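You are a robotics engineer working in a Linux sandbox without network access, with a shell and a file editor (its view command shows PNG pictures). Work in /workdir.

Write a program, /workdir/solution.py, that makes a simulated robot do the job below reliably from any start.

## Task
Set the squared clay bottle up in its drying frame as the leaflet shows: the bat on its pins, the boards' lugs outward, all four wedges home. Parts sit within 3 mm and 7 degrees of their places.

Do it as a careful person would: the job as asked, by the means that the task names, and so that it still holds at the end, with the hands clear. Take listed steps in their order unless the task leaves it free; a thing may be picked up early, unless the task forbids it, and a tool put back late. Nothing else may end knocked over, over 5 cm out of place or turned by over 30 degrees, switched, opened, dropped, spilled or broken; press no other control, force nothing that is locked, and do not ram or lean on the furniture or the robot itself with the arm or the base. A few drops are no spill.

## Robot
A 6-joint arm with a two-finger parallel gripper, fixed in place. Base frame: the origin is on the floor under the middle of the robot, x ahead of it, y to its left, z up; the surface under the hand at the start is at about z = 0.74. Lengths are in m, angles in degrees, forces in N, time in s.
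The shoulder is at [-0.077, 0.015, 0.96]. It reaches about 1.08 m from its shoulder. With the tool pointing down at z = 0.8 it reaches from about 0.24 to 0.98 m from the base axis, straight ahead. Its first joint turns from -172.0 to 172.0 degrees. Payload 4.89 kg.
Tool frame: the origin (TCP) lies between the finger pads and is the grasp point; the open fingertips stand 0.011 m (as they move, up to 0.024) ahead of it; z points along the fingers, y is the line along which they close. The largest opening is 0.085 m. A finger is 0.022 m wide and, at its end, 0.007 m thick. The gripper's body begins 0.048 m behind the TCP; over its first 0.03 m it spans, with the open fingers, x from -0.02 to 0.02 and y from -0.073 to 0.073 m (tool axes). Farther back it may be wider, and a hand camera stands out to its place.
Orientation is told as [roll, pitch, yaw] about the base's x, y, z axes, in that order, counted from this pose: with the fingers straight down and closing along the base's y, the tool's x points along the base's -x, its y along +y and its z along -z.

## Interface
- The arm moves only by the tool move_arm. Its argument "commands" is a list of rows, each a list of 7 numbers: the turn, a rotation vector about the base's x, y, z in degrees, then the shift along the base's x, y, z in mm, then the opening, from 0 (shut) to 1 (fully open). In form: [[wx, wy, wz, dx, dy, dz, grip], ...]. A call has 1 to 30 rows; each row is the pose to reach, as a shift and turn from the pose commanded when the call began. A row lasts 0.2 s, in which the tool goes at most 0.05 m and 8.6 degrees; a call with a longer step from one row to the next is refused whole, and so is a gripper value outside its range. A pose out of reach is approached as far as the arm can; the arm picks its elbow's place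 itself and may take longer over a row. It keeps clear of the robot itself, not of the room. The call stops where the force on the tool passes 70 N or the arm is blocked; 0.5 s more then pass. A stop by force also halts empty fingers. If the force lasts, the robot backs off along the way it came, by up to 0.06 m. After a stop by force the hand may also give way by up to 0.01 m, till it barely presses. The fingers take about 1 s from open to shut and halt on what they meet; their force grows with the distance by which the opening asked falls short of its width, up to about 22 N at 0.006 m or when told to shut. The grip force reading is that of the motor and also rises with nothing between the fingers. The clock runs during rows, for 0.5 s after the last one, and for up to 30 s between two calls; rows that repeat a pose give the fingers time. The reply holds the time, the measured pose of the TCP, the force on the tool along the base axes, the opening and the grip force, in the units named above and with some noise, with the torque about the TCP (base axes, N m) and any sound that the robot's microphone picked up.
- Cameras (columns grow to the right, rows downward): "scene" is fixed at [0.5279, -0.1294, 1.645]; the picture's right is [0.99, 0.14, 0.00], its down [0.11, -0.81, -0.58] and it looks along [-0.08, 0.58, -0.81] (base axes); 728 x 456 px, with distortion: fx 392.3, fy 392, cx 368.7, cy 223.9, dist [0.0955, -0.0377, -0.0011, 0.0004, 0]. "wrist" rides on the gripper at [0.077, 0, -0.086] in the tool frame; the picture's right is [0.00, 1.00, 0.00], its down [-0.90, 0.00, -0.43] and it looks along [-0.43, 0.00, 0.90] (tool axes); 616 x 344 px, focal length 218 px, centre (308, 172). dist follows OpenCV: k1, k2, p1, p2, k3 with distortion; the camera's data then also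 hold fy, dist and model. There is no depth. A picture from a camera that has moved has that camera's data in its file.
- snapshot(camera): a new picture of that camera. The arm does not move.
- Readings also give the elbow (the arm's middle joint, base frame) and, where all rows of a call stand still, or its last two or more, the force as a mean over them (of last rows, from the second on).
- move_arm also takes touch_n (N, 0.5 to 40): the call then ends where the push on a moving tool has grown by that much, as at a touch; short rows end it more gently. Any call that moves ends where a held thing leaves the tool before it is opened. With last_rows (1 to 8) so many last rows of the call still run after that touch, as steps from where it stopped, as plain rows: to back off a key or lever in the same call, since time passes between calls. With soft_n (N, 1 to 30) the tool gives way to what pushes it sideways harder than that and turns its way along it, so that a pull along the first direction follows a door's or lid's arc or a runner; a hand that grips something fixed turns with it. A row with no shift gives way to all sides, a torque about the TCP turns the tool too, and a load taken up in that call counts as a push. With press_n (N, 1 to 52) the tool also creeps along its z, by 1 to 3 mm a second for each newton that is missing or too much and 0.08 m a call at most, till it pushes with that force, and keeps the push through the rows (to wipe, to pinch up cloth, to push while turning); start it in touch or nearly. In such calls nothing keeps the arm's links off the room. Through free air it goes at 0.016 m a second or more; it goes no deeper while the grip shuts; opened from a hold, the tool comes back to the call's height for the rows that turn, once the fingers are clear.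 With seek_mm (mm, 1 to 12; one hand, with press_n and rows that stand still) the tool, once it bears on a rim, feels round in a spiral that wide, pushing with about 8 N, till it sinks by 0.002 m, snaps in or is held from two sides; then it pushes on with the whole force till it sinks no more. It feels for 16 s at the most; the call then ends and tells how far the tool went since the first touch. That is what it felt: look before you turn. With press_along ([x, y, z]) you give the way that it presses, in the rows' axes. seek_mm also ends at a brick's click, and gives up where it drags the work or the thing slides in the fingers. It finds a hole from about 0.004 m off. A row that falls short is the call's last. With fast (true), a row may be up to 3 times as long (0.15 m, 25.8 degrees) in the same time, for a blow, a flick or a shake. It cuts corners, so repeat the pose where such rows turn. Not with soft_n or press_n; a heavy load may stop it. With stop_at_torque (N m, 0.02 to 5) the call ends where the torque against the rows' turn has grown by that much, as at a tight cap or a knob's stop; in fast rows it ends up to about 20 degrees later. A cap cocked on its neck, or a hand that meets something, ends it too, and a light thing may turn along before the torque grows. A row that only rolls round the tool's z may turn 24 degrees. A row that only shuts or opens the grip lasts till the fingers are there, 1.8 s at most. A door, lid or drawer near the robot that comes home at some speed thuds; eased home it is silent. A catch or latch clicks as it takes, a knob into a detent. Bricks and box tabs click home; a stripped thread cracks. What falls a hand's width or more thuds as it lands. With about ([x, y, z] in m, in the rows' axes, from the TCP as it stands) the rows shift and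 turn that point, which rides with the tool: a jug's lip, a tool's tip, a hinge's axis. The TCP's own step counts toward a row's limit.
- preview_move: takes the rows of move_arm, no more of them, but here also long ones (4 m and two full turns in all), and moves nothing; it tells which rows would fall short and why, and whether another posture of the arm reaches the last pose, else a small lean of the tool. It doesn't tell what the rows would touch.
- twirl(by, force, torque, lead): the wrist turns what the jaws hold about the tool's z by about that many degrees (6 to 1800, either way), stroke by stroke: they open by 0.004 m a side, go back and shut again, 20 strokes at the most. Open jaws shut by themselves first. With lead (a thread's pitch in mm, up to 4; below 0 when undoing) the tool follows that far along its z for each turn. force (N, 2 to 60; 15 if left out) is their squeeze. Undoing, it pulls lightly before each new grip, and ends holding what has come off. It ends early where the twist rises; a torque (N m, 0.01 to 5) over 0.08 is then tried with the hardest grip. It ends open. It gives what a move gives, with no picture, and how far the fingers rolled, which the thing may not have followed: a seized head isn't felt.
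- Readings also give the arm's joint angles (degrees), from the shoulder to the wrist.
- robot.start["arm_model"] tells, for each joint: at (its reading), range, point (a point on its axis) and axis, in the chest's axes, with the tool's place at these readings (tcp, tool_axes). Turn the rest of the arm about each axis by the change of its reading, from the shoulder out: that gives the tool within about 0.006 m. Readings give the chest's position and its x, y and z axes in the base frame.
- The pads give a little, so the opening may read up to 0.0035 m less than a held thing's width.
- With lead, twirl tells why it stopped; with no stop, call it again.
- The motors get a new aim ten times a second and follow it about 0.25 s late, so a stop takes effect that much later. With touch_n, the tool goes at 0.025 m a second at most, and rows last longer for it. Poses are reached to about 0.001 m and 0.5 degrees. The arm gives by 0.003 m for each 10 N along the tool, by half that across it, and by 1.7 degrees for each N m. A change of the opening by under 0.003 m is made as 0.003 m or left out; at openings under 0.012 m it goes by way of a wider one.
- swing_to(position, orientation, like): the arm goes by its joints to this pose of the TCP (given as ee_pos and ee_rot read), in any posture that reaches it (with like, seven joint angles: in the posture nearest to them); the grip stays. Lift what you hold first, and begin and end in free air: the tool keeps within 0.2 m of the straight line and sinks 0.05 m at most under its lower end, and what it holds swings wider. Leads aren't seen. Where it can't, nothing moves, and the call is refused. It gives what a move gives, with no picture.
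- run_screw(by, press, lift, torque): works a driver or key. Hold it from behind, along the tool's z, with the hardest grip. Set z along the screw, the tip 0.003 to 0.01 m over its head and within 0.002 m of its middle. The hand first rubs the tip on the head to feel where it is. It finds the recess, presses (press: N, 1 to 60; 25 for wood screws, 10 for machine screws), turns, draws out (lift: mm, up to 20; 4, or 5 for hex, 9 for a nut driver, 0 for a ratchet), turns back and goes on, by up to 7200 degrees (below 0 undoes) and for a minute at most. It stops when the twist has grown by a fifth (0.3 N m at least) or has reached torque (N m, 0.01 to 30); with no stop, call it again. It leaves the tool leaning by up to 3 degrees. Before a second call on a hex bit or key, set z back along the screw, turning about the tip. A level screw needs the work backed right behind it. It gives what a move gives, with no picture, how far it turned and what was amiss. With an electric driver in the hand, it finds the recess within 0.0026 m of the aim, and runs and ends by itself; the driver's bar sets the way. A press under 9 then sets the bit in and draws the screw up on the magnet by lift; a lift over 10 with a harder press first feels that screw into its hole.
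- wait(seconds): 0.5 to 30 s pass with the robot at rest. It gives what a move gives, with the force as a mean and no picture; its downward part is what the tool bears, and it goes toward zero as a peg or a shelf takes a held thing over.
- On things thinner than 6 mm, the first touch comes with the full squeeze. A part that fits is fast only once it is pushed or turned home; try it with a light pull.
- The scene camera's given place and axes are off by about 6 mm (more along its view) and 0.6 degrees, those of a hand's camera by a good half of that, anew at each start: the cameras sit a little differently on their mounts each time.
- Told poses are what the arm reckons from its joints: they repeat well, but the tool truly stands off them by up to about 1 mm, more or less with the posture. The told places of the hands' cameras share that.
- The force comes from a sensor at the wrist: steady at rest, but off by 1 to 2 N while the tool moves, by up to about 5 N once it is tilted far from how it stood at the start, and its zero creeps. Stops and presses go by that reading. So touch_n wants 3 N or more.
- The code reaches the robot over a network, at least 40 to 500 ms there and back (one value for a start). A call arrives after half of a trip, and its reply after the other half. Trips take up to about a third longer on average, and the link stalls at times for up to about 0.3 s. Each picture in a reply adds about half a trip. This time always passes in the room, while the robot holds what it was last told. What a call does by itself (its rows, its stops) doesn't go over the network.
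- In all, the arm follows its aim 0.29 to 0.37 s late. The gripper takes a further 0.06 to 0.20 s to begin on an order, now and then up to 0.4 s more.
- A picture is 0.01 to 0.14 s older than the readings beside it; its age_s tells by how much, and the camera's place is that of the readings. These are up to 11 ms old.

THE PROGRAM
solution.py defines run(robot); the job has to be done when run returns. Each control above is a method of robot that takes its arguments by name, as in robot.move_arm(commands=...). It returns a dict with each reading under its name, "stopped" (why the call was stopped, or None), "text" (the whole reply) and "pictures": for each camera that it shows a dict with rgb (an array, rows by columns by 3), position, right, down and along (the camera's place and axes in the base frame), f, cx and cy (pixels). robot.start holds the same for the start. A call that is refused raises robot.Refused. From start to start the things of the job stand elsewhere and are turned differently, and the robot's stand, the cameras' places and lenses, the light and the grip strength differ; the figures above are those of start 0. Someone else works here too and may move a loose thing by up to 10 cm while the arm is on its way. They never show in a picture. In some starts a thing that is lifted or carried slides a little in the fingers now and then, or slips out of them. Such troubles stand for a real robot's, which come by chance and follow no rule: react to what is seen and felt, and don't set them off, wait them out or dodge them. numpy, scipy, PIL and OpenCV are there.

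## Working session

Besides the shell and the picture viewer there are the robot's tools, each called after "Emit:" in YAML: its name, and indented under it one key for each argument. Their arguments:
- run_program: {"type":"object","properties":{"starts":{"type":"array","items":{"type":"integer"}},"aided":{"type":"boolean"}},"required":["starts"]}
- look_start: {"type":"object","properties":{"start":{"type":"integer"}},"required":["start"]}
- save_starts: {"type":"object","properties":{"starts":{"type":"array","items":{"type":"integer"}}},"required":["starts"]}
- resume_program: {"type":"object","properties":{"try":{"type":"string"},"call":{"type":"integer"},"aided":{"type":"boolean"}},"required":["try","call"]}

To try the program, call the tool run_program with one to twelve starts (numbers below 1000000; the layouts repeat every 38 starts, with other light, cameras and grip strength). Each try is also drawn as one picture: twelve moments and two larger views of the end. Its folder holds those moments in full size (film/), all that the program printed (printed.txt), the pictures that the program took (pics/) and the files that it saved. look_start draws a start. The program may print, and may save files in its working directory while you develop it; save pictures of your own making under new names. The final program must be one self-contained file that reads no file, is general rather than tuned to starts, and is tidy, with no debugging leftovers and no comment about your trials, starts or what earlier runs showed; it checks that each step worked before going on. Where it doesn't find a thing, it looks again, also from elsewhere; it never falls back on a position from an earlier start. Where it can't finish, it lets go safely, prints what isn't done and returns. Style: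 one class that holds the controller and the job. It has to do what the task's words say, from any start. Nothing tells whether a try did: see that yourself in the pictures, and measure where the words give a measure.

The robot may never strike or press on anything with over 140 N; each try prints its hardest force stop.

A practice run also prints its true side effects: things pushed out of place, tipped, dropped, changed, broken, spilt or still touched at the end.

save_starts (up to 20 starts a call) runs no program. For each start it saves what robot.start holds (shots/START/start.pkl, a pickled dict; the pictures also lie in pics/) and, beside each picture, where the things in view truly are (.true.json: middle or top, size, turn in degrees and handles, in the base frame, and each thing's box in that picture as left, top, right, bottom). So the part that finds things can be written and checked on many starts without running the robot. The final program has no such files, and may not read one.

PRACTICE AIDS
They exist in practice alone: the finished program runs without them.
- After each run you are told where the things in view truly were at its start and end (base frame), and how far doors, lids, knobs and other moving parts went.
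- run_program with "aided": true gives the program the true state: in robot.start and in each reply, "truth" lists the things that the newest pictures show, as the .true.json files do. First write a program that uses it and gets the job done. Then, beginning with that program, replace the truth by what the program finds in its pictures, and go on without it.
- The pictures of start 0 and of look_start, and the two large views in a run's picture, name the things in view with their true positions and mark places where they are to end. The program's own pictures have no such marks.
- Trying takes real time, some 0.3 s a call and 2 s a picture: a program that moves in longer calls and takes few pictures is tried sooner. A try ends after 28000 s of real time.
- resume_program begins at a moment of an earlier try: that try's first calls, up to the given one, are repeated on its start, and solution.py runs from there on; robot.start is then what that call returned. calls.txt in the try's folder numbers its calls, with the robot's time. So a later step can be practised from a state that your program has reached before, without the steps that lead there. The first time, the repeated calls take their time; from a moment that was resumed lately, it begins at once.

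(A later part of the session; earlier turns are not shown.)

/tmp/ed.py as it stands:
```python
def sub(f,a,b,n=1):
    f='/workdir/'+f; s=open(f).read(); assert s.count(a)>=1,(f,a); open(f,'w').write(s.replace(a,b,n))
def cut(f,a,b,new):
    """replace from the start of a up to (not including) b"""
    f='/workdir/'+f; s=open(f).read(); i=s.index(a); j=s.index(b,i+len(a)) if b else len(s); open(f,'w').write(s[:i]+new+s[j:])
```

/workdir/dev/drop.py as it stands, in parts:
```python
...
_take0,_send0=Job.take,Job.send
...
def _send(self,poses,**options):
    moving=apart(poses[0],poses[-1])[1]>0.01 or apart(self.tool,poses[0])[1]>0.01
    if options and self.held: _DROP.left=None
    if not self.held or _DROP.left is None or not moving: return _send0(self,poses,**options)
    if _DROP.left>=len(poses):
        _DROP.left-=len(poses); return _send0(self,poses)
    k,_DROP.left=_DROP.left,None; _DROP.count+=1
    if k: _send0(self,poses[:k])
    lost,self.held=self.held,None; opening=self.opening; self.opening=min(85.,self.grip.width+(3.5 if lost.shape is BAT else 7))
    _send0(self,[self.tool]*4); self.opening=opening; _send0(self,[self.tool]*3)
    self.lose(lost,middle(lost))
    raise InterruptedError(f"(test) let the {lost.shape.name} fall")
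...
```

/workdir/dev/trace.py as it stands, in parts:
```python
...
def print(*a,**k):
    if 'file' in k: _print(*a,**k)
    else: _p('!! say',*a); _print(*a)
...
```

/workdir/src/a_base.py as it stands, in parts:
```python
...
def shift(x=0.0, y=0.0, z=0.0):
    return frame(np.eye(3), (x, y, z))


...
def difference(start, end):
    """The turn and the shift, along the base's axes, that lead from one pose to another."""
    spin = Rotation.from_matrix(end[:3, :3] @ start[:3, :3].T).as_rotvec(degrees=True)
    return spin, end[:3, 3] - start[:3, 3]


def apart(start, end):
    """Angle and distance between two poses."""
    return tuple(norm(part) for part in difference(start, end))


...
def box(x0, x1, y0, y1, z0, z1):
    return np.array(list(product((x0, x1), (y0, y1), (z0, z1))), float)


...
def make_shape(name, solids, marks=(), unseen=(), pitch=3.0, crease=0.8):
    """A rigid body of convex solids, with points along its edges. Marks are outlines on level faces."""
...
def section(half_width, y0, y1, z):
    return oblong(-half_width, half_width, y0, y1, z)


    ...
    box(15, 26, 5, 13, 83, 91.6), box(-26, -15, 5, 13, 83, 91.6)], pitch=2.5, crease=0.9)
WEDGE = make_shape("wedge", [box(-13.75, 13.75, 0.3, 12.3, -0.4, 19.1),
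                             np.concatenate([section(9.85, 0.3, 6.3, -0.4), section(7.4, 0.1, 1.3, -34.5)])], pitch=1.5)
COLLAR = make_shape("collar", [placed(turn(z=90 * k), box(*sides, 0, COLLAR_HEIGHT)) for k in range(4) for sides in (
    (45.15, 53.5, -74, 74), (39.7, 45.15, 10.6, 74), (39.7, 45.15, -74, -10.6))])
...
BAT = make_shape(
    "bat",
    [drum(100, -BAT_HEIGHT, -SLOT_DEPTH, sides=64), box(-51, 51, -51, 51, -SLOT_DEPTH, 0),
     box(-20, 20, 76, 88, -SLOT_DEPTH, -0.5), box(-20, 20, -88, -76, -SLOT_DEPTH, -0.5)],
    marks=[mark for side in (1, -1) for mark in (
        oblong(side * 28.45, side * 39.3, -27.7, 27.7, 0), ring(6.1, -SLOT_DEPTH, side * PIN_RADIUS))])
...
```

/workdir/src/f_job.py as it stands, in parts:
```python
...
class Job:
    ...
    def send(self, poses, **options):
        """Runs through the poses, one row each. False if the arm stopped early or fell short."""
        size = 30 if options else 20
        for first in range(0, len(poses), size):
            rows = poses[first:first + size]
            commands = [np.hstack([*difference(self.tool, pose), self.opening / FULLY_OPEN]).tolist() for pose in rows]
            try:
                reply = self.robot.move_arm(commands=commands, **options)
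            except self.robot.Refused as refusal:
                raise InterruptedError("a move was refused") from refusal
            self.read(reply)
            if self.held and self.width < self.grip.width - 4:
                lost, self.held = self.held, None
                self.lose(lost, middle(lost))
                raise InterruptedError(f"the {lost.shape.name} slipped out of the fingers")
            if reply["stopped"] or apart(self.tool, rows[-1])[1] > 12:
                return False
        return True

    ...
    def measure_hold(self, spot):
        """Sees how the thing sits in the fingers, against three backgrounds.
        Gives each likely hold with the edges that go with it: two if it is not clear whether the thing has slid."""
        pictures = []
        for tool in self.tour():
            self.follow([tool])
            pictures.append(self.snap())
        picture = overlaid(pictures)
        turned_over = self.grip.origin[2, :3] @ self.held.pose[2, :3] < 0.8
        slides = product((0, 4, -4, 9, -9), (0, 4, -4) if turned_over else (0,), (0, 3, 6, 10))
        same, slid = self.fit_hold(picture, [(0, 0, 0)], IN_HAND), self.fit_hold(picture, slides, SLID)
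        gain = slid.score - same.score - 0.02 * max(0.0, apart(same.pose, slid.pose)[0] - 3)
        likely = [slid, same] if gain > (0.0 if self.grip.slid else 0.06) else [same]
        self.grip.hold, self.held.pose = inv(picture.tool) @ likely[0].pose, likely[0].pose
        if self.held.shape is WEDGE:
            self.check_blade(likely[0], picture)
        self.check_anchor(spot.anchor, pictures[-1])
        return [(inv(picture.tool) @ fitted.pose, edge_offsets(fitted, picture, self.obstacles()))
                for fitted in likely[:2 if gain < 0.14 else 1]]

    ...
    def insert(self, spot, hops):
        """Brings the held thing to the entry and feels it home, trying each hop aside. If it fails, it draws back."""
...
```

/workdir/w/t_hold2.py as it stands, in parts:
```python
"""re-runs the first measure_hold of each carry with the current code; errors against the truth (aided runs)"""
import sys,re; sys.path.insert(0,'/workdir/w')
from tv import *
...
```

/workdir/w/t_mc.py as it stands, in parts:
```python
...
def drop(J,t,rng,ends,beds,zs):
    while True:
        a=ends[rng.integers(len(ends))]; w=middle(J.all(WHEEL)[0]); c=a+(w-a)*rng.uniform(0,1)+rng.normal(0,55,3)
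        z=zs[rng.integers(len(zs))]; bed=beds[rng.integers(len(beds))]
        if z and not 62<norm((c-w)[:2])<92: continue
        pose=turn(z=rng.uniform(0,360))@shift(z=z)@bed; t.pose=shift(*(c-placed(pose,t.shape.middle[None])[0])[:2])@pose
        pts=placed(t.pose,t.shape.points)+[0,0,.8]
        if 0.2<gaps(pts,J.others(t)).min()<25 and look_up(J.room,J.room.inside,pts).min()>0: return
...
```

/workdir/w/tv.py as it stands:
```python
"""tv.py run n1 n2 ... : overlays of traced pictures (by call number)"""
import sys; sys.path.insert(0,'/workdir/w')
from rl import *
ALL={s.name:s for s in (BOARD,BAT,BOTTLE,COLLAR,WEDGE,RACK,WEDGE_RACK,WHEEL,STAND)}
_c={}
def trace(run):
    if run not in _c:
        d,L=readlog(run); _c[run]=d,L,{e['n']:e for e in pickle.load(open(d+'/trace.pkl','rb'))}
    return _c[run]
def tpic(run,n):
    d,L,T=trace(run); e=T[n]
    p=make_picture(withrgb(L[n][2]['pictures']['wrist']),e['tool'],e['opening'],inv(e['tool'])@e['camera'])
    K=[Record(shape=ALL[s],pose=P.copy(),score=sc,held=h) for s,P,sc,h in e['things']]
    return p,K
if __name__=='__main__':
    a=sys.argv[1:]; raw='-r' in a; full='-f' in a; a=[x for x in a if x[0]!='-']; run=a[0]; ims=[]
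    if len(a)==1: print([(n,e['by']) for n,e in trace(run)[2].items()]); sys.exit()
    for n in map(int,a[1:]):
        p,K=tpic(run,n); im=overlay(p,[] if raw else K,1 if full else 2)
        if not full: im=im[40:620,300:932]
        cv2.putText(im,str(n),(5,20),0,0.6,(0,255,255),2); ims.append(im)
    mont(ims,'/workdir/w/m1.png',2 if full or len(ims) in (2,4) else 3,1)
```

```bash
cd /workdir && python - <<'E'
import sys; sys.path.insert(0,'/workdir/w')
from ed import sub,cut
cut('src/a_base.py','WEDGE = make_shape(','COLLAR = make_shape','''WEDGE = make_shape("wedge", [box(-13.95, 13.95, 0.2, 12.4, -0.4, 19.35),
                             np.concatenate([section(10, 0.2, 6.4, -0.4), section(7.55, 0, 1.4, -34.6)])], pitch=1.5)
''')
sub('src/f_job.py','''        gain = slid.score - same.score - 0.02 * max(0.0, apart(same.pose, slid.pose)[0] - 3)
''','''        pads = inv(self.grip.hold) @ shift(z=12)
        swing, slide = difference(same.pose @ pads, slid.pose @ pads)
        gain = slid.score - same.score - 0.02 * max(0.0, norm(swing) - 3) - 0.04 * max(0.0, norm(slide[:2]) - 0.5)
''')
sub('src/f_job.py','''                lost, self.held = self.held, None
''','''                lost, self.held, self.opening = self.held, None, self.grip.opening
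''')
sub('dev/drop.py','''lost,self.held=self.held,None; opening=self.opening; self.opening=min(85.,self.grip.width+(3.5 if lost.shape is BAT else 7))
    _send0(self,[self.tool]*4); self.opening=opening; _send0(self,[self.tool]*3)''','''lost,self.held=self.held,None; self.opening=min(85.,self.grip.opening+(0 if lost.shape is BAT else 4))
    _send0(self,[self.tool]*6)''')
E
python build.py log drop trace; python w/t_hold2.py wedge runs/029_start200[13456] &  python w/t_hold2.py board,collar,bat,bottle runs/029_start200[13456] > /tmp/o2.txt; wait; cat /tmp/o2.txt;  awk -F'[][ ]' '$2>=190 && $2<=275' runs/029_start2004/trace.txt | cut -c1-180;
```

```text
2015 lines
2003 782 wedge wedge rack 0.0 27.4 27.5  blind [ 0.6  0.2 -0.7] old [0.7 3.9 0.2] new [ 0.7  0.2 -0.4] 1
2004 777 wedge wedge rack 0.0 -11.7 33.3  blind [ 0.4 -0.8 -1. ] old [ 0.  -4.4  1.2] new [ 0.  -0.8 -0.7] 1
2004 817 wedge wedge rack 0.0 -6.5 33.3  blind [-0.5 -0.5  0.1] old [-0.3 -8.1  3.4] new [-0.3 -7.8  3.1] 2
2005 617 wedge wedge rack 0.0 27.4 27.5  blind [-0.1  0.2 -0. ] old [-0.3  3.5  0.9] new [-0.4  0.2  0.3] 1
2005 827 wedge wedge rack 0.0 29.5 23.9  blind [0.4 0.  0.2] old [0.2 3.1 1. ] new [0.2 0.  0.8] 1
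2006 616 wedge wedge rack 0.0 26.2 30.6  blind [ 0.   0.2 -0.9] old [-0.2  3.5  0.5] new [-0.2  0.2 -0.6] 1
32 rms blind/old/new
 [[0.41 1.73 1.05]
 [0.41 2.11 0.94]
 [0.39 1.46 0.85]] 
mean
 [[-0.02  0.39 -0.21]
 [-0.05  0.02  0.39]
 [-0.05 -0.29  0.13]]
2005 352 board !! table 0.0 -12.5 93.2  blind [1.1 2.5 0. ] old [1.2 1.1 1.2] new [1.3 1.  1.2] 1
58 rms blind/old/new
 [[0.45 0.79 1.54]
 [0.39 0.52 0.57]
 [0.39 0.52 0.58]] 
mean
 [[-0.02  0.15 -0.41]
 [-0.06 -0.    0.08]
 [-0.05 -0.02  0.07]]
[192 t460]   there 0.46 n178 of 0.49 
[194 t466]   there 0.53 n178 of 0.49 
[198 t475]   weight 0.68 
[206 t490]   hold same 0.20 slid 0.60 (-0.3 3.0 -6.7 | 1.9 0.2 -0.4) chg (-0.1 3.1 -6.8 | 1.9 0.2 -0.2) w54.0 !! SLID
[208 t494]   kept 0.62 of 180 
[210 t498]   feel () left 22.7 !!
[211 t499]   insert bat 1 False short 49.6 !!
[217 t506]   hold same 0.56 slid 0.61 (0.0 -0.6 0.0 | -0.5 0.0 0.1) chg (0.0 -0.6 0.0 | -0.3 -0.0 0.1) w54.0 
[219 t510]   kept 0.83 of 180 
[221 t517]   insert bat 3 True short 1.1 
[227 t528] confirm bat 0.2d/0.9 s0.58  
[227 t528] confirm board 2 3.2d/3.6 s0.56 !! RIVAL !!
[227 t528] ===== board 2
[232 t540] refit True board[382, 580, 852] 0.54 L19 t3~ moved (0.3 0.3 -0.1 | 0.1 -0.2 0.1)
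[232 t540] take board cost 5.5 to bat grasp (0.0 14.1 112.9 | 117.6 117.6 -18.6) out 1
[236 t551]   there 0.56 n180 of 0.54 
[238 t556]   there 0.59 n180 of 0.54 
[242 t565]   weight 1.04 
[249 t574]   hold same 0.53 slid 0.54 (0.0 -0.3 -0.1 | -0.1 0.0 0.1) chg (0.5 -0.0 -0.2 | -0.0 -0.2 0.3) w54.0 
[251 t578]   kept 0.82 of 165 
[253 t584]   insert bat 1 True short 1.4 
[259 t595] confirm bat 0.2d/0.9 s0.59  
[259 t595] confirm board 2 0.0d/0.5 s0.47  
[259 t595] ===== bottle
[265 t609] refit True bottle[545, 398, 815] 0.44 Linf t0 moved (0.6 0.1 0.0 | -0.0 -0.0 -0.7)
[265 t609] take bottle cost 0.9 to bat grasp (0.0 0.0 147.1 | 46.6 173.9 0.0) out 1
[268 t617]   there 0.42 n215 of 0.44 
[270 t622]   there 0.46 n242 of 0.44 
```

```bash
cd /workdir && awk -F'[][ ]' '$2>=609 && $2<=682' runs/029_start2003/trace.txt | cut -c1-180; python w/tv.py 029_start2003 | tr ')' '\n' | awk -F'[(,]' '$3>=609 && $3<=682 {printf "%s ",$3}'; python - <<'E'
import sys; sys.path.insert(0,'/workdir/w')
from tv import *
d,L,T=trace('029_start2003')
for n in (615,668,681): print([t for t in L[n][2]['truth'] if t['name']=='red wedge' and t['centre'][0]<0.05])
E
```

```text
[609 t1353] !! lose wedge[195, 770, 955] 0.50 L20 t0
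[609 t1353] !! say Trying again: (test) let the wedge fall.
[609 t1353] !! search [195. 770. 770.]
[615 t1364] found wedge[-2, 871, 798] 0.50 L5 t48~ | missing []
[621 t1383] refit False wedge[-2, 871, 798] 0.50 L5 t48~ moved (0.0 0.0 -0.0 | -0.0 -0.0 -0.0)
[630 t1402] found wedge[-34, 895, 754] 0.44 L4 t90 | missing []
[636 t1429] refit False wedge[-34, 895, 754] 0.44 L4 t90 moved (0.0 -0.0 0.0 | -0.0 -0.0 -0.0)
[662 t1486] found wedge[-34, 894, 754] 0.48 L30 t90 | missing []
[662 t1486] ===== wedge 4
[668 t1513] refit False wedge[-34, 894, 754] 0.48 L30 t90 moved (0.0 0.0 -0.0 | 0.0 -0.0 0.0)
[668 t1513] !! lose wedge[-34, 894, 754] 0.48 L30 t90
[668 t1513] !! say Trying again: a wedge is not where it was.
[668 t1513] !! search [-34. 894. 770.]
[675 t1528] found wedge[-31, 892, 754] 0.47 L36 t90 | missing []
[675 t1528] ===== wedge 4
[681 t1543] refit True wedge[-31, 892, 754] 0.48 L98 t90 moved (-0.1 0.1 -0.1 | 0.6 -0.0 -0.0)
[681 t1543] take wedge cost 15.4 to !! table grasp (14.0 6.3 6.0 | -0.0 -90.0 -0.0) out 1
611 613 615 618 621 624 626 628 630 633 636 639 641 643 645 647 649 651 653 655 658 660 662 665 668 671 673 675 678 681 [{'name': 'red wedge', 'centre': [-0.031, 0.892, 0.754], 'size': [0.028, 0.013, 0.054], 'yaw': 48.0, 'tilt': 90, 'foot_top_z': [0.74, 0.768]}]
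[{'name': 'red wedge', 'centre': [-0.031, 0.892, 0.754], 'size': [0.028, 0.013, 0.054], 'yaw': 48.0, 'tilt': 90, 'foot_top_z': [0.74, 0.768]}]
[{'name': 'red wedge', 'centre': [-0.031, 0.892, 0.754], 'size': [0.028, 0.013, 0.054], 'yaw': 48.0, 'tilt': 90, 'foot_top_z': [0.74, 0.768]}]
```

```bash
cd /workdir && ls && wc -l src/*.py && awk 'length>120' src/*.py | head
```

```text
build.py
dev
pics
runs
shots
solution.py
src
start0
w
  281 src/a_base.py
  130 src/b_camera.py
  135 src/c_fit.py
  344 src/d_find.py
  311 src/e_plan.py
  691 src/f_job.py
 1892 total
```

```bash
cd /workdir && cat src/f_job.py
```

```text
# ---------------------------------------------------------------- the job

def step(name, shape, anchor, pose, turns, way, side=0):
    """A step of the leaflet: a thing of this shape is to sit at pose in its anchor, on one of the anchor's sides."""
    outer = turn(z=90 * side)
    return Record(name=name, shape=shape, anchor=anchor, poses=[outer @ pose @ turn(z=angle) for angle in turns],
                  way=placed(outer, np.array(way, float)))


def board_step(side):
    seat = shift(0, SLOT_RADIUS, -SLOT_DEPTH)
    return step(f"board {side + 1}", BOARD, BAT, seat, [0], [(0, 18, 42), (0, 0.3, 22.5)], side)


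def wedge_step(side):
    seat = shift(0, 39.1, COLLAR_HEIGHT)
    return step(f"wedge {side + 1}", WEDGE, COLLAR, seat, [0], [(0, 8, 62), (0, 1.8, 38)], side)


SQUARE = (0, 90, 180, 270)
STEPS = [step("bat", BAT, WHEEL, shift(z=BAT_HEIGHT), (0, 180), [(0, 0, 40), (0, 0, 19)]),
         board_step(0), board_step(1),
         step("bottle", BOTTLE, BAT, shift(-0.3, 0.3), SQUARE, [(30, -30, 18), (3, -3, 6), (0, 0, 3.5)]),
         board_step(2), board_step(3),
         step("collar", COLLAR, BAT, shift(z=LUG_TOP - SLOT_DEPTH), SQUARE, [(0, 0, 95), (0, 0, 29)]),
         *map(wedge_step, range(4))]
COUNTS = [(WHEEL, 1), (BAT, 1), (BOTTLE, 1), (COLLAR, 1), (RACK, 1), (BOARD, 4), (WEDGE, 4)]
# Views over the table: azimuth from the wheel's, distance from the base, the camera's heading and its slant.
SURVEY = [(28, 720, -90, 0), (20, 840, 0, 24), (16, 560, 0, 0), (-2, 700, 90, 0), (-12, 840, 0, 24),
          (-22, 700, -90, 0), (-28, 500, 0, 0), (-36, 820, 0, 24), (-44, 680, 90, 0)]
# Changes to a view that the arm can't take, the least first: of distance, slant and heading.
STAND_INS = sorted(product((0, 60, 130, -40), (0, -12, 12, -22), (0, 18, -18, 38, -38, 65, -65)),
                   key=lambda change: norm(np.divide(change, (40, 10, 25))))
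TRAVEL_HEIGHT = 1000.0
# Shifts along and across a slot that are tried where a thing doesn't go in.
HOPS = [(0, 0), (0, 2), (0, -2), (2, 0), (-2, 0), (0, 4.5), (0, -4.5), (4, 0), (-4, 0), (0, 7), (0, -7)]
# Spreads of fits: of a thing in the fingers, and of one on the frame.
IN_HAND, SLID = (1.5, 0.15, 1.5, 0.15, 0.2, 0.2), (1.5, 3, 1.5, 0.4, 0.2, 3)
SEATED, STILL = (0.1, 0.1, 0.5, 0.5, 0.5, 0.15), (0.01, 0.01, 0.1, 0.2, 0.2, 0.02)
PARTS, RACKS = ("bat", "board", "bottle", "collar", "wedge"), ("board rack", "wedge rack")
LIGHT = ("board", "wedge")
MOST_MOVES, MOST_MISHAPS = 80, 8


def among(thing, things):
    return any(thing is other for other in things)


class Job:
    """Controls the arm and does the job. InterruptedError is a mishap that another attempt may get over."""

    def __init__(self, robot):
        self.robot = robot
        self.things, self.room = [], None
        self.mount, self.camera_offsets = MOUNT, []
        self.held, self.grip, self.last_seen = None, None, None
        self.opening, self.tries = FULLY_OPEN, 0
        self.read(robot.start)

    # ------------------------------------------------------------ moving

    def read(self, reply):
        axes = Rotation.from_euler("xyz", reply["ee_rot"], degrees=True).as_matrix() @ DOWN[:3, :3]
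        self.tool = frame(axes, 1000 * np.asarray(reply["ee_pos"]))
        self.width = 1000 * reply["grip_width"]
        self.force = np.asarray(reply.get("mean force", reply["force"]))
        if self.held:
            self.held.pose = self.tool @ self.grip.hold

    def send(self, poses, **options):
        """Runs through the poses, one row each. False if the arm stopped early or fell short."""
        size = 30 if options else 20
        for first in range(0, len(poses), size):
            rows = poses[first:first + size]
            commands = [np.hstack([*difference(self.tool, pose), self.opening / FULLY_OPEN]).tolist() for pose in rows]
            try:
                reply = self.robot.move_arm(commands=commands, **options)
            except self.robot.Refused as refusal:
                raise InterruptedError("a move was refused") from refusal
            self.read(reply)
            if self.held and self.width < self.grip.width - 4:
                lost, self.held, self.opening = self.held, None, self.grip.opening
                self.lose(lost, middle(lost))
                raise InterruptedError(f"the {lost.shape.name} slipped out of the fingers")
            if reply["stopped"] or apart(self.tool, rows[-1])[1] > 12:
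                return False
        return True

    def follow(self, poses):
        """Moves through free air."""
        rows, last = [], self.tool
        for pose, following in zip(poses, poses[1:] + [None]):
            if following is None or (np.array(apart(last, following)) > (7.5, 30)).any():
                rows += line(last, pose, 30)
                last = pose
        if not self.send(rows + rows[-1:]):
            self.send(line(self.tool, raised(self.tool, self.tool[2, 3] + 40), 10))
            raise InterruptedError("the arm was stopped on its way")

    def feel(self, poses, force=4.0, pace=1.5):
        """Creeps through the poses. False if it touched something before the last."""
        return self.send(polyline([self.tool, *poses], pace, 1.0), touch_n=force)

    def set_opening(self, opening):
        self.opening = float(np.clip(opening, 0, FULLY_OPEN))
        self.send([self.tool] * 3)

    def weigh(self):
        self.send([self.tool] * 6)
        return -self.force[2]

    def measure(self, tools):
        load = skin_of(self.held.shape, self.grip.hold) if self.held else None
        return leeway(tools, self.grip.width if self.held else self.opening, self.obstacles(), self.room, load)

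    def way_to(self, tool):
        far = apart(self.tool, tool)[1] > 130
        return route(self.tool, tool, self.measure, 18.0, TRAVEL_HEIGHT if far and not self.held else 0.0)

    def go(self, tool):
        path = self.way_to(tool)
        if path is None:
            raise InterruptedError("there is no free way")
        self.follow(path)

    # ------------------------------------------------------------ looking

    def all(self, shape):
        return [thing for thing in self.things if thing.shape is shape]

    def others(self, thing):
        return [other for other in self.things if other is not thing]

    def obstacles(self):
        return self.others(self.held)

    def snap(self):
        data = self.robot.snapshot(camera="wrist")["pictures"]["wrist"]
        camera = told_camera(data)
        self.camera_offsets.append(np.concatenate(difference(camera, self.tool @ MOUNT)))
        tool = tool_from_camera(camera, np.mean(self.camera_offsets[:13], 0))
        picture = make_picture(data, tool, self.width, self.mount)
        picture.told = camera
        return picture

    def look(self, target, distance, headings, slant):
        """Pictures of a spot from about these headings, which count from the way out from the base."""
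        pictures = []
        for heading in headings:
            views = [viewpoint(target, distance + back, bearing(target) + heading + aside, slant + flatter)
                     for back, flatter, aside in STAND_INS]
            found = self.measure(views)
            paths = (self.way_to(views[index]) for index in np.flatnonzero((found.gap > 30) & (found.slack > 2))[:8])
            path = next(filter(None, paths), None)
            if path:
                self.follow(path)
                pictures.append(self.snap())
        return pictures

    def close_look(self, thing):
        return self.look(middle(thing), 200 + thing.shape.radius, (-55, 55), 28)

    def spot_wheel(self):
        """Roughly where the wheel is: the bluest disc of its size."""
        azimuth = bearing(self.robot.start["ee_pos"])
        self.follow([raised(self.tool, 1110.0)])
        self.follow(arc(self.tool, viewpoint(polar(660, azimuth), 620, azimuth, 14)))
        picture = self.snap()
        grid = level_grid(polar(660, azimuth, 785), 700, 4.0)
        blueness, valid = from_above(picture, picture.tones[..., 2].copy(), grid, 70)
        blueness = np.where(valid, np.minimum(blueness - np.median(blueness[valid]), 0.6), 0).astype(np.float32)
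        radii = 4 * np.hypot(*np.mgrid[-32:33, -32:33])
        disc, rim = radii < 95, (radii > 101) & (radii < 125)
        match = cv2.filter2D(blueness, -1, disc / disc.sum() - rim / rim.sum())
        match[np.abs(norm(grid[..., :2], axis=2) - 690) > 210] = 0
        return grid.reshape(-1, 3)[match.argmax()].astype(float)

    def sweep(self, wheel, variation):
        """Pictures of the whole work area. Each variation stands a little elsewhere."""
        azimuth = bearing(wheel) + (0, 7, -7)[variation % 3]
        views = [(polar(radius + (0, 60, -60)[variation % 3], azimuth + aside), 430, azimuth + aside + heading, slant)
                 for aside, radius, heading, slant in SURVEY]
        views += [(wheel, 300, azimuth + heading, slant) for heading, slant in ((-90, 20), (0, 29), (90, 20))]
        pictures = []
        for target, height, heading, slant in views:
            view = viewpoint(target, height / np.cos(np.radians(slant)), heading, slant)
            path = self.way_to(view) if self.room else arc(self.tool, view)
            if path and posture(path).slack.min() > 0:
                self.follow(path)
                pictures.append(self.snap())
        return pictures

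    def missing(self):
        return [(shape, count - len(self.all(shape))) for shape, count in COUNTS if len(self.all(shape)) < count]

    def is_double(self, trial, thing=None):
        """Whether a fit has ended on another known thing of its kind."""
        return any(coincide(trial, other, 0.6) for other in self.all(trial.shape) if other is not thing)

    def add_missing(self, pictures, centre, reach, unusual):
        fields = edge_fields(pictures, centre, reach)
        for shape, count in self.missing():
            found = find(shape, count, self.things, pictures, fields, unusual)
            for thing in found:
                refine = orient_wheel if shape is WHEEL else settle
                refine(thing, nearest_pictures(pictures, middle(thing)), self.things + found)
            self.things += [thing for thing in found if not self.is_double(thing)]
        self.add_supports(pictures)

    def add_supports(self, pictures):
        """The bat's stand and the wedges' rack, which are known by what they bear."""
        for bat in self.all(BAT):
            if abs(bat.pose[2, 3] - STAND_TOP - BAT_HEIGHT) < 3:
                self.things = [thing for thing in self.things if thing.shape is not STAND]
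                self.things.append(Record(shape=STAND, pose=shift(*bat.pose[:2, 3], TABLE), merit=0.0))
        for stand in self.all(STAND):
            orient_stand(stand, nearest_pictures(pictures, middle(stand), 3), self.others(stand))
        racked = [wedge for wedge in self.all(WEDGE)
                  if wedge.level and wedge.pose[2, 2] > 0.9 and not self.on_wheel(wedge)]
        if racked and not any(off_slot(racked[-1].pose, rack) < 17 for rack in self.all(WEDGE_RACK)):
            self.things = [thing for thing in self.things if thing.shape is not WEDGE_RACK]
            self.things.append(rack_of(racked[::-1], pictures, self.things))
        for rack in self.all(WEDGE_RACK):
            orient_rack(rack, nearest_pictures(pictures, middle(rack)), self.others(rack))
            for wedge in racked:
                wedge.pose = min((wedge.pose @ flip for flip in WEDGE.flips), key=lambda pose: off_slot(pose, rack))

    def survey(self):
        """Calibrates the camera, finds the parts and maps the table."""
        spot = self.spot_wheel()
        pictures = []
        for variation in range(3):
            pictures += self.sweep(spot, variation)
            if variation == 0:
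                for picture in pictures:
                    picture.tool = tool_from_camera(picture.told, np.mean(self.camera_offsets, 0))
                    set_mount(picture, MOUNT)
                self.mount = calibrate(pictures)
            self.add_missing(pictures, polar(700, bearing(spot) - 8), 640, variation > 0)
            if variation < 2:
                self.things = [thing for thing in self.things if thing.shape is not BOARD or thing.score > 0.4]
            if not self.missing():
                self.room = map_room(pictures, self.things, middle(self.all(WHEEL)[0]))
                return
        raise RuntimeError(f"I can't find every {self.missing()[0][0].name}")

    def lose(self, thing, spot):
        self.things = self.others(thing)
        self.last_seen = np.array([spot[0], spot[1], TABLE + 30])

    def hunts(self):
        """Pictures, with the square they cover: round where a thing was last seen, further off, everywhere."""
        spot, wheel = self.last_seen, middle(self.all(WHEEL)[0])
        yield self.look(spot, 370, (-75, 0, 75), 22), spot, 190
        yield self.look(spot, 520, (-110, -35, 35, 110), 22), spot, 380
        for variation in range(2):
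            yield self.sweep(wheel, variation), polar(700, bearing(wheel) - 8), 640

    def search(self):
        """Looks for lost things. A doubtful find has to bear a closer look."""
        for pictures, centre, reach in self.hunts():
            known = list(self.things)
            if pictures:
                self.add_missing(pictures, centre, reach, True)
            for thing in [thing for thing in self.things if thing.shape.name in PARTS and not among(thing, known)]:
                if thing.score < DOUBTFUL or not thing.level:
                    if not self.refit(thing, self.close_look(thing)):
                        self.things = self.others(thing)
            if not self.missing():
                return
        raise RuntimeError(f"I can't find every {self.missing()[0][0].name}")

    def refit(self, thing, pictures):
        """Fits a resting thing anew; False if the pictures don't show it there."""
        way = min(thing.shape.rests, key=lambda way: norm(np.abs(way.pose[2, :3]) - np.abs(thing.pose[2, :3])))
        others = self.others(thing)
        variants = [turn(), *way.variants] if thing.shape is BOARD and not thing.level else [turn()]
        trial = best_fit(thing.shape, [thing.pose @ variant for variant in variants], pictures, others,
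                         way.spread if thing.level else FREE)
        if thing.shape is BOARD and trial.score < DOUBTFUL:
            shake(trial, pictures, others)
        kept = thing.level and apart(trial.pose, thing.pose)[0] < 20
        settle(trial, pictures, others, min(thing.lead, 25.0) * kept)
        faint = trial.score < 0.6 * min(thing.score, 0.55)
        if faint or not plausible(trial, way, pictures) or self.is_double(trial, thing):
            return False
        vars(thing).update(vars(trial))
        return True

    def notice_moves(self, pictures):
        """Drops from the map what these pictures should show clearly, but don't."""
        for thing in self.things:
< truncated lines 295-395 >
...9, -9), (0, 4, -4) if turned_over else (0,), (0, 3, 6, 10))
        same, slid = self.fit_hold(picture, [(0, 0, 0)], IN_HAND), self.fit_hold(picture, slides, SLID)
        pads = inv(self.grip.hold) @ shift(z=12)
        swing, slide = difference(same.pose @ pads, slid.pose @ pads)
        gain = slid.score - same.score - 0.02 * max(0.0, norm(swing) - 3) - 0.04 * max(0.0, norm(slide[:2]) - 0.5)
        likely = [slid, same] if gain > (0.0 if self.grip.slid else 0.06) else [same]
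        self.grip.hold, self.held.pose = inv(picture.tool) @ likely[0].pose, likely[0].pose
        if self.held.shape is WEDGE:
            self.check_blade(likely[0], picture)
        self.check_anchor(spot.anchor, pictures[-1])
        return [(inv(picture.tool) @ fitted.pose, edge_offsets(fitted, picture, self.obstacles()))
                for fitted in likely[:2 if gain < 0.14 else 1]]

    def check_blade(self, fitted, picture):
        """Out of the rack, a wedge shows for certain on which side its blade is."""
        twin = best_fit(WEDGE, [fitted.pose @ WEDGE_FLIP], [picture], self.obstacles(), SLID)
        if twin.score > fitted.score + 0.1:
            self.grip.hold, self.held.pose = inv(picture.tool) @ twin.pose, twin.pose
            raise InterruptedError("the wedge is the wrong way round in the fingers")

    def check_anchor(self, anchor, picture):
        if anchor is FLOOR or anchor.shape is WHEEL:
            return
        fit(anchor, [picture], self.things, STILL, reaches=(3, 2, 1.5))
        share, count = agreement(anchor, [picture], self.things)
        if anchor.shape.name in RACKS and share < 0.2 and count > 60:
            self.lose(anchor, middle(anchor))
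            raise InterruptedError(f"the {anchor.shape.name} has been moved")

    def edges_kept(self, picture):
        """The share of the held thing's edges that are just where they were when it was measured."""
        held = Record(shape=self.held.shape, pose=picture.tool @ self.grip.hold)
        before, now = self.grip.edges, edge_offsets(held, picture, self.obstacles())
        both = np.isfinite(before) & ~np.isnan(now)
        return ((np.abs(now[both] - before[both]) < 0.6).sum() + 3) / (both.sum() + 3)

    def short_of(self, spot):
        return (self.held.pose - spot.anchor.pose @ spot.pose)[2, 3]

    def tool_for(self, spot, pose, x=0.0, y=0.0, z=0.0):
        """The tool pose that brings the held thing to a pose at this spot, shifted along the spot's level axes."""
        axes = turn(z=bearing(pose[:, 0]))[:3, :3]
        return spot.anchor.pose @ shift(*axes @ (x, y, z)) @ pose @ inv(self.grip.hold)

    def insert(self, spot, hops):
        """Brings the held thing to the entry and feels it home, trying each hop aside. If it fails, it draws back."""
        def lifted(extra=0.0):
            return shift(z=max(0.0, entry - self.short_of(spot)) + extra) @ self.tool

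        entry = (spot.way[-1] - spot.pose)[2, 3]
        self.feel([self.tool_for(spot, pose) for pose in spot.way], pace=3.0)
        picture = self.snap()
        self.grip.slid = self.edges_kept(picture) < 0.38
        if not self.grip.slid:
            self.check_anchor(spot.anchor, picture)
            for x, y in hops:
                self.feel([lifted(), self.tool_for(spot, spot.way[-1], x, y)], 6.0)
                self.feel([self.tool_for(spot, spot.pose, x, y, -4)], pace=1.2)
                if spot.anchor is FLOOR:
                    return True
                if self.short_of(spot) < max(entry - 11, 4.0):
                    if self.short_of(spot) > 1.8 and entry > 11:
                        self.feel([self.tool_for(spot, spot.pose, x / 2, y / 2, -5)], 14.0, 1.2)
                    if self.short_of(spot) < 6:
                        return True
        self.follow(polyline([self.tool, lifted(8), self.tool_for(spot, spot.way[0], z=8)], 8))
        return False

    def let_go(self):
        self.held = None
        self.set_opening(self.grip.opening)
        self.back_off()

    def put(self, places):
        """Puts the held thing in the best of these places."""
        tool = inv(self.grip.hold)
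        costs = placing_costs(tool, self.grip.opening, places, self.obstacles(), self.room) if places else []
        if min(costs, default=np.inf) == np.inf:
            raise InterruptedError(f"the {self.held.shape.name} sits too badly in the fingers")
        spot = places[np.argmin(costs)]
        self.go(self.tool_for(spot, spot.way[0]))
        for count in (1, 3, 5, len(HOPS)):
            for hold, edges in self.measure_hold(spot):
                self.grip.hold, self.grip.edges = hold, edges
                if self.insert(spot, HOPS[:count]):
                    self.held.pose, self.held.level = spot.anchor.pose @ spot.pose, True
                    return self.let_go()
        raise InterruptedError(f"the {self.held.shape.name} doesn't go in")

    def set_aside(self, attempt):
        """Puts the held thing down: in a rack, on the table or where it came from; at last, just as it is held."""
        places = self.table_places(self.held)
        if attempt == 0:
            for spot in places:
                spot.cost += 6
            places += rack_places(self.held.shape, self.obstacles())
            if self.held.shape.name in ("bat", "bottle", "collar"):
                places.append(place(FLOOR, self.grip.origin, [(0, 0, LIFT), (0, 0, 10)], 3.0))
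        if attempt < 2:
            return self.put(places)
        for spot in places[:1]:
            way = (middle(Record(shape=self.held.shape, pose=spot.pose)) - middle(self.held)) * [1, 1, 0]
            self.follow(self.way_to(shift(*way) @ self.tool) or [self.tool])
        self.feel([shift(z=TABLE - 8 - lowest(self.held)) @ self.tool], pace=2.0)
        self.lose(self.held, middle(self.held))
        self.let_go()

    def drag(self, plan):
        self.set_opening(0)
        self.go(shift(z=SKIM) @ plan.tool @ shift(z=-HOVER))
        if not self.has_moved(plan.thing, self.snap()):
            if self.feel([shift(z=SKIM) @ plan.tool], pace=2.5):
                touched = not self.feel([shift(z=-5 * plan.press) @ plan.tool])
                begin = shift(z=-2 * touched * plan.press) @ self.tool
                self.feel([begin, shift(*plan.way) @ begin], 25.0 if plan.press else 8.0, 6.0)
                self.follow([shift(z=SKIM + 3) @ self.tool])
            self.back_off()
        self.lose(plan.thing, middle(plan.thing) + 0.7 * plan.way)

    # ------------------------------------------------------------ the steps

    def on_wheel(self, thing):
        return any(norm((middle(thing) - middle(wheel))[:2]) < 90 and lowest(thing) > 778 for wheel in self.all(WHEEL))

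    def places_of(self, step):
        return [place(anchor, pose, step.way) for anchor in self.all(step.anchor) for pose in step.poses]

    def table_places(self, thing):
        return table_places(thing.shape, self.others(thing), self.room, middle(thing))

    def misses(self, thing, step):
        """By how many degrees and mm a thing is off its place."""
        centre = shift(*thing.shape.middle)
        return min((apart(thing.pose @ centre, spot.anchor.pose @ spot.pose @ centre) for spot in self.places_of(step)),
                   default=(180.0, np.inf))

    def sitter(self, step, angle=6.0, distance=3.0):
        """The thing that is in this step's place, if any."""
        return next((thing for thing in self.all(step.shape) if self.on_wheel(thing)
                     and (np.array(self.misses(thing, step)) < (angle, distance)).all()), None)

    def confirm(self, thing, step, pictures):
        """Weighs a thing's sitting in its place against its standing proud, askew or the wrong way round."""
        seat = min((spot.anchor.pose @ spot.pose for spot in self.places_of(step)),
                   key=lambda pose: apart(pose, thing.pose)[0])
        others = self.others(thing)
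        home = best_fit(thing.shape, [seat], pictures, others, SEATED)
        starts = [shift(z=z) @ seat for z in (0, 6, 13, 21)] + [seat @ flip for flip in thing.shape.flips[2:3]]
        rival = best_fit(thing.shape, starts, pictures, others, FREE)
        clearly = evidence(rival, pictures, others) > 1.3 * evidence(home, pictures, others) + 25
        best = rival if clearly else home
        thing.pose, thing.score, thing.level = best.pose, best.score, not clearly
        if best.score < 0.2 and agreement(best, pictures, others)[1] > 40:
            self.lose(thing, middle(thing))

    def check_frame(self, steps, headings):
        pictures = self.look(middle(self.all(WHEEL)[0]) + 90 * UP, 270, headings, 30)
        for step in STEPS:
            thing = self.sitter(step, 15.0, 25.0)
            if thing and (among(step, steps) or step.shape.name in ("bat", "collar")):
                self.confirm(thing, step, pictures)
                if step.shape is BAT and thing.pose[:2, 1] @ thing.pose[:2, 3] < 0:
                    thing.pose = thing.pose @ turn(z=180)
        self.notice_moves(pictures)

    def stopovers(self, thing, step):
        """The places in a rack from which a thing can go straight to its step."""
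        others, places = self.others(thing), []
        for spot in rack_places(thing.shape, others):
            stood = Record(shape=thing.shape, pose=spot.anchor.pose @ spot.pose)
            onward = choose(stood, thing.shape.grasps, self.places_of(step), others, self.room)
            if onward:
                spot.cost = max(0.0, onward.cost - 4)
                places.append(spot)
        return places

    def best_plan(self, things, places_for, any_grasp=True):
        plans = []
        for thing in things:
            places = places_for(thing)
            for options in [thing.shape.grasps] + thing.shape.other_grasps * any_grasp:
                plans.append(choose(thing, options, places, self.things, self.room))
        return min(filter(None, plans), key=lambda plan: plan.cost, default=None)

    def plan(self, things, step):
        """Takes one of the things to its place or, if that is too tight, to where it can be taken better; or None."""
        ways = [(0, lambda thing: self.places_of(step)), (4, lambda thing: self.stopovers(thing, step)),
                (5 + self.tries, self.table_places)]
        best = None
        for toll, places_for in ways:
            if best is None or best.cost > toll + 2:
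                plan = self.best_plan(things, places_for, any_grasp=toll > 0)
                if plan and (best is None or plan.cost + toll < best.cost):
                    best, plan.cost = plan, plan.cost + toll
        return best

    def move_away(self, thing):
        """Puts a thing on a free spot of the table. False if it can't be taken."""
        pictures = self.inspect(thing)
        plan = self.best_plan([thing], self.table_places)
        if plan:
            self.take(plan, pictures)
            self.put(plan.places)
        return plan is not None

    def make_room(self, thing):
        """Draws a lying thing that can't be taken to a better spot, or moves a neighbour out of the way."""
        def gap_to(other):
            return gaps(skin_of(thing.shape, thing.pose), [other], reach=70.0).min()

        plan = drag_plan(thing, self.things, self.room)
        if plan:
            return self.drag(plan)
        for other in sorted(self.loose(), key=gap_to):
            if other is not thing and gap_to(other) < 70 and self.move_away(other):
                return None
        raise InterruptedError(f"there is no room to take the {thing.shape.name}")

    def loose(self):
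        """The parts that are not in their places."""
        done = [self.sitter(step) for step in STEPS]
        return [thing for thing in self.things if thing.shape.name in PARTS and not among(thing, done)]

    def in_the_way(self, step):
        """The loose things of other kinds that this step's thing would meet on its way in."""
        spot = self.places_of(step)[0]
        path = spot.way + polyline([*spot.way, spot.pose], 8)
        points = skin_of(step.shape, spot.anchor.pose @ np.array(path))
        return [thing for thing in self.loose() if thing.shape is not step.shape and gaps(points, [thing]).min() < 6]

    def advance(self, step):
        """Does a move towards a step. What is in its way goes first, then what lies on the frame out of place."""
        for thing in self.in_the_way(step)[:1]:
            return self.move_away(thing) or self.make_room(thing)
        free = [thing for thing in self.loose() if thing.shape is step.shape]
        free = [thing for thing in free if self.on_wheel(thing)] or free
        plan = len(free) > 1 and self.plan(free, step)
        thing = plan.thing if plan else free[0]
        pictures = self.inspect(thing)
        if self.sitter(step):
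            return None
        plan = self.plan([thing], step)
        if plan is None:
            return self.make_room(thing)
        self.take(plan, pictures)
        self.put(plan.places)
        return self.check_frame([step], (-50, 50)) if self.on_wheel(thing) else None

    def undone(self):
        return [step for step in STEPS if not self.sitter(step)]

    def work(self):
        step, checked, mishaps, failed_puts = None, False, 0, 0
        for _ in range(MOST_MOVES):
            try:
                if self.room is None:
                    self.survey()
                elif self.held:
                    failed_puts += 1
                    self.set_aside(failed_puts - 1)
                elif self.missing():
                    self.search()
                elif self.undone():
                    self.tries = self.tries + 1 if step is self.undone()[0] else 1
                    step, checked, failed_puts = self.undone()[0], False, 0
                    self.advance(step)
                    mishaps = 0
                elif not checked:
                    self.check_frame(STEPS, (-125, -45, 45, 125))
                    checked = True
                else:
                    return
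            except InterruptedError as mishap:
                mishaps += 1
                if mishaps > MOST_MISHAPS:
                    raise RuntimeError(str(mishap)) from mishap
                print(f"Trying again: {mishap}.")
        raise RuntimeError("too much has gone wrong")

    def finish(self):
        """Leaves the hand empty and clear of the work."""
        for attempt in range(3):
            with suppress(InterruptedError):
                if self.held:
                    self.set_aside(attempt)
        with suppress(InterruptedError):
            self.follow(line(self.tool, raised(self.tool, max(self.tool[2, 3], 1080.0)), 20))


def run(robot):
    job = Job(robot)
    try:
        job.work()
        print("The drying frame is set up.")
    except (RuntimeError, InterruptedError) as trouble:
        print(f"Giving up: {trouble}. Not done: {', '.join(step.name for step in job.undone()) or 'the last check'}.")
    job.finish()
```

```bash
cd /workdir && sed -n 292,398p src/f_job.py
```

```text
    def notice_moves(self, pictures):
        """Drops from the map what these pictures should show clearly, but don't."""
        for thing in self.things:
            close = [picture for picture in pictures if norm(picture.camera[:3, 3] - middle(thing)) < 450]
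            if thing.shape.name in PARTS + RACKS and not self.on_wheel(thing):
                share, count = agreement(thing, close, self.things)
                if share < 0.13 and count > 120:
                    self.lose(thing, middle(thing))
        if self.missing():
            raise InterruptedError(f"a {self.missing()[0][0].name} is not where it was")

    def inspect(self, thing):
        """Looks at a thing from near by, and from all round if it is not clear which way round it lies."""
        pictures = self.close_look(thing)
        there = self.refit(thing, pictures)
        if there and thing.lead < 18 and (thing.shape is BOARD or thing.pose[2, 2] < 0.9):
            pictures += self.look(middle(thing), 110 + thing.shape.radius, (120, 0, -120), 32)
            there = self.refit(thing, pictures)
        if not there:
            self.lose(thing, middle(thing))
        self.notice_moves(pictures)
        self.add_supports(pictures)
        return pictures

    # ------------------------------------------------------------ taking and placing

    def back_off(self):
        self.follow(line(self.tool, self.tool @ shift(z=-HOVER), 10))

    def has_moved(self, thing, picture):
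        trial = Record(shape=thing.shape, pose=thing.pose)
        others = self.others(thing)
        fit(trial, [picture], others, SEATED, reaches=(3, 1.5))
        share, count = agreement(trial, [picture], others)
        return share < 0.4 * thing.score and count > 20

    def take(self, plan, pictures):
        """Grips and lifts a thing. A grasp that fails is thought less of from then on."""
        thing, grasp = plan.thing, plan.grasp
        grasp.cost += 1.5
        self.set_opening(grasp.opening)
        self.go(thing.pose @ grasp.tool @ shift(z=-HOVER))
        picture = self.snap()
        if self.has_moved(thing, picture):
            raise InterruptedError(f"the {thing.shape.name} has been moved")
        fit(thing, pictures + [picture], self.things, BEDDED if thing.level else FREE, reaches=(2, 1.5))
        target = thing.pose @ grasp.tool
        if not self.feel([target @ shift(z=-25), target], pace=2.5):
            if apart(self.tool, target)[1] > 3:
                self.back_off()
                raise InterruptedError("the fingers met something on their way in")
            self.follow([self.tool @ shift(z=-1.5)])
        if self.has_moved(thing, self.snap()):
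            self.back_off()
            raise InterruptedError(f"the {thing.shape.name} has been moved")
        empty = self.weigh()
        self.set_opening(grasp.width - 9)
        if abs(self.width - grasp.width) > 3.5:
            self.set_opening(grasp.opening)
            self.back_off()
            raise InterruptedError(f"the fingers didn't get the {thing.shape.name}")
        grasp.cost -= 1.5
        hold = inv(self.tool) @ thing.pose
        hold[1, 3] = inv(grasp.tool)[1, 3]
        self.held = thing
        self.grip = Record(hold=hold, width=self.width, opening=grasp.opening, origin=thing.pose, slid=False)
        ends = [self.tool] + [shift(*way) @ self.tool for way in plan.out]
        self.follow(polyline(ends, 8))
        if thing.shape.name in LIGHT and self.weigh() > empty + 2.4:
            self.feel(ends[-2::-1], 6.0)
            self.let_go()
            raise InterruptedError(f"something hangs on the {thing.shape.name}")

    def fit_hold(self, picture, slides, spread):
        """The best fit of the held thing after one of these swings about the pads, shifts aside and sags."""
        pivot = picture.tool @ shift(z=12) @ turn(y=bearing(-picture.tool[2, [2, 0]]))
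        held = picture.tool @ self.grip.hold
        starts = [nudged(held, pivot, (0, swing, 0, aside, 0, sag)) for swing, aside, sag in slides]
        return best_fit(self.held.shape, starts, [picture], self.obstacles(), spread, pivot)

    def tour(self):
        """Three poses that turn the held thing to and fro, with as much room round it as can be had."""
        centre, best, best_gap = shift(*middle(self.held)), [self.tool] * 3, 0.0
        for yaws, rise, heading in product(((-16, 16), (32, 16), (-32, -16), (0, 0)), (0, 15, 40), (45, 135)):
            tools = [shift(*polar(aside, heading, rise)) @ centre @ turn(z=yaw) @ inv(centre) @ self.tool
                     for aside, yaw in zip((-9, 9, 0), (*yaws, 0))]
            found = self.measure(tools)
            gap = min(found.gap.min(), found.height.min())
            if gap > 7:
                return tools
            if gap > best_gap:
                best, best_gap = tools, gap
        return best

    def measure_hold(self, spot):
        """Sees how the thing sits in the fingers, against three backgrounds.
        Gives each likely hold with the edges that go with it: two if it is not clear whether the thing has slid."""
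        pictures = []
        for tool in self.tour():
            self.follow([tool])
            pictures.append(self.snap())
        picture = overlaid(pictures)
        turned_over = self.grip.origin[2, :3] @ self.held.pose[2, :3] < 0.8
        slides = product((0, 4, -4, 9, -9), (0, 4, -4) if turned_over else (0,), (0, 3, 6, 10))
        same, slid = self.fit_hold(picture, [(0, 0, 0)], IN_HAND), self.fit_hold(picture, slides, SLID)
        pads = inv(self.grip.hold) @ shift(z=12)
        swing, slide = difference(same.pose @ pads, slid.pose @ pads)
```

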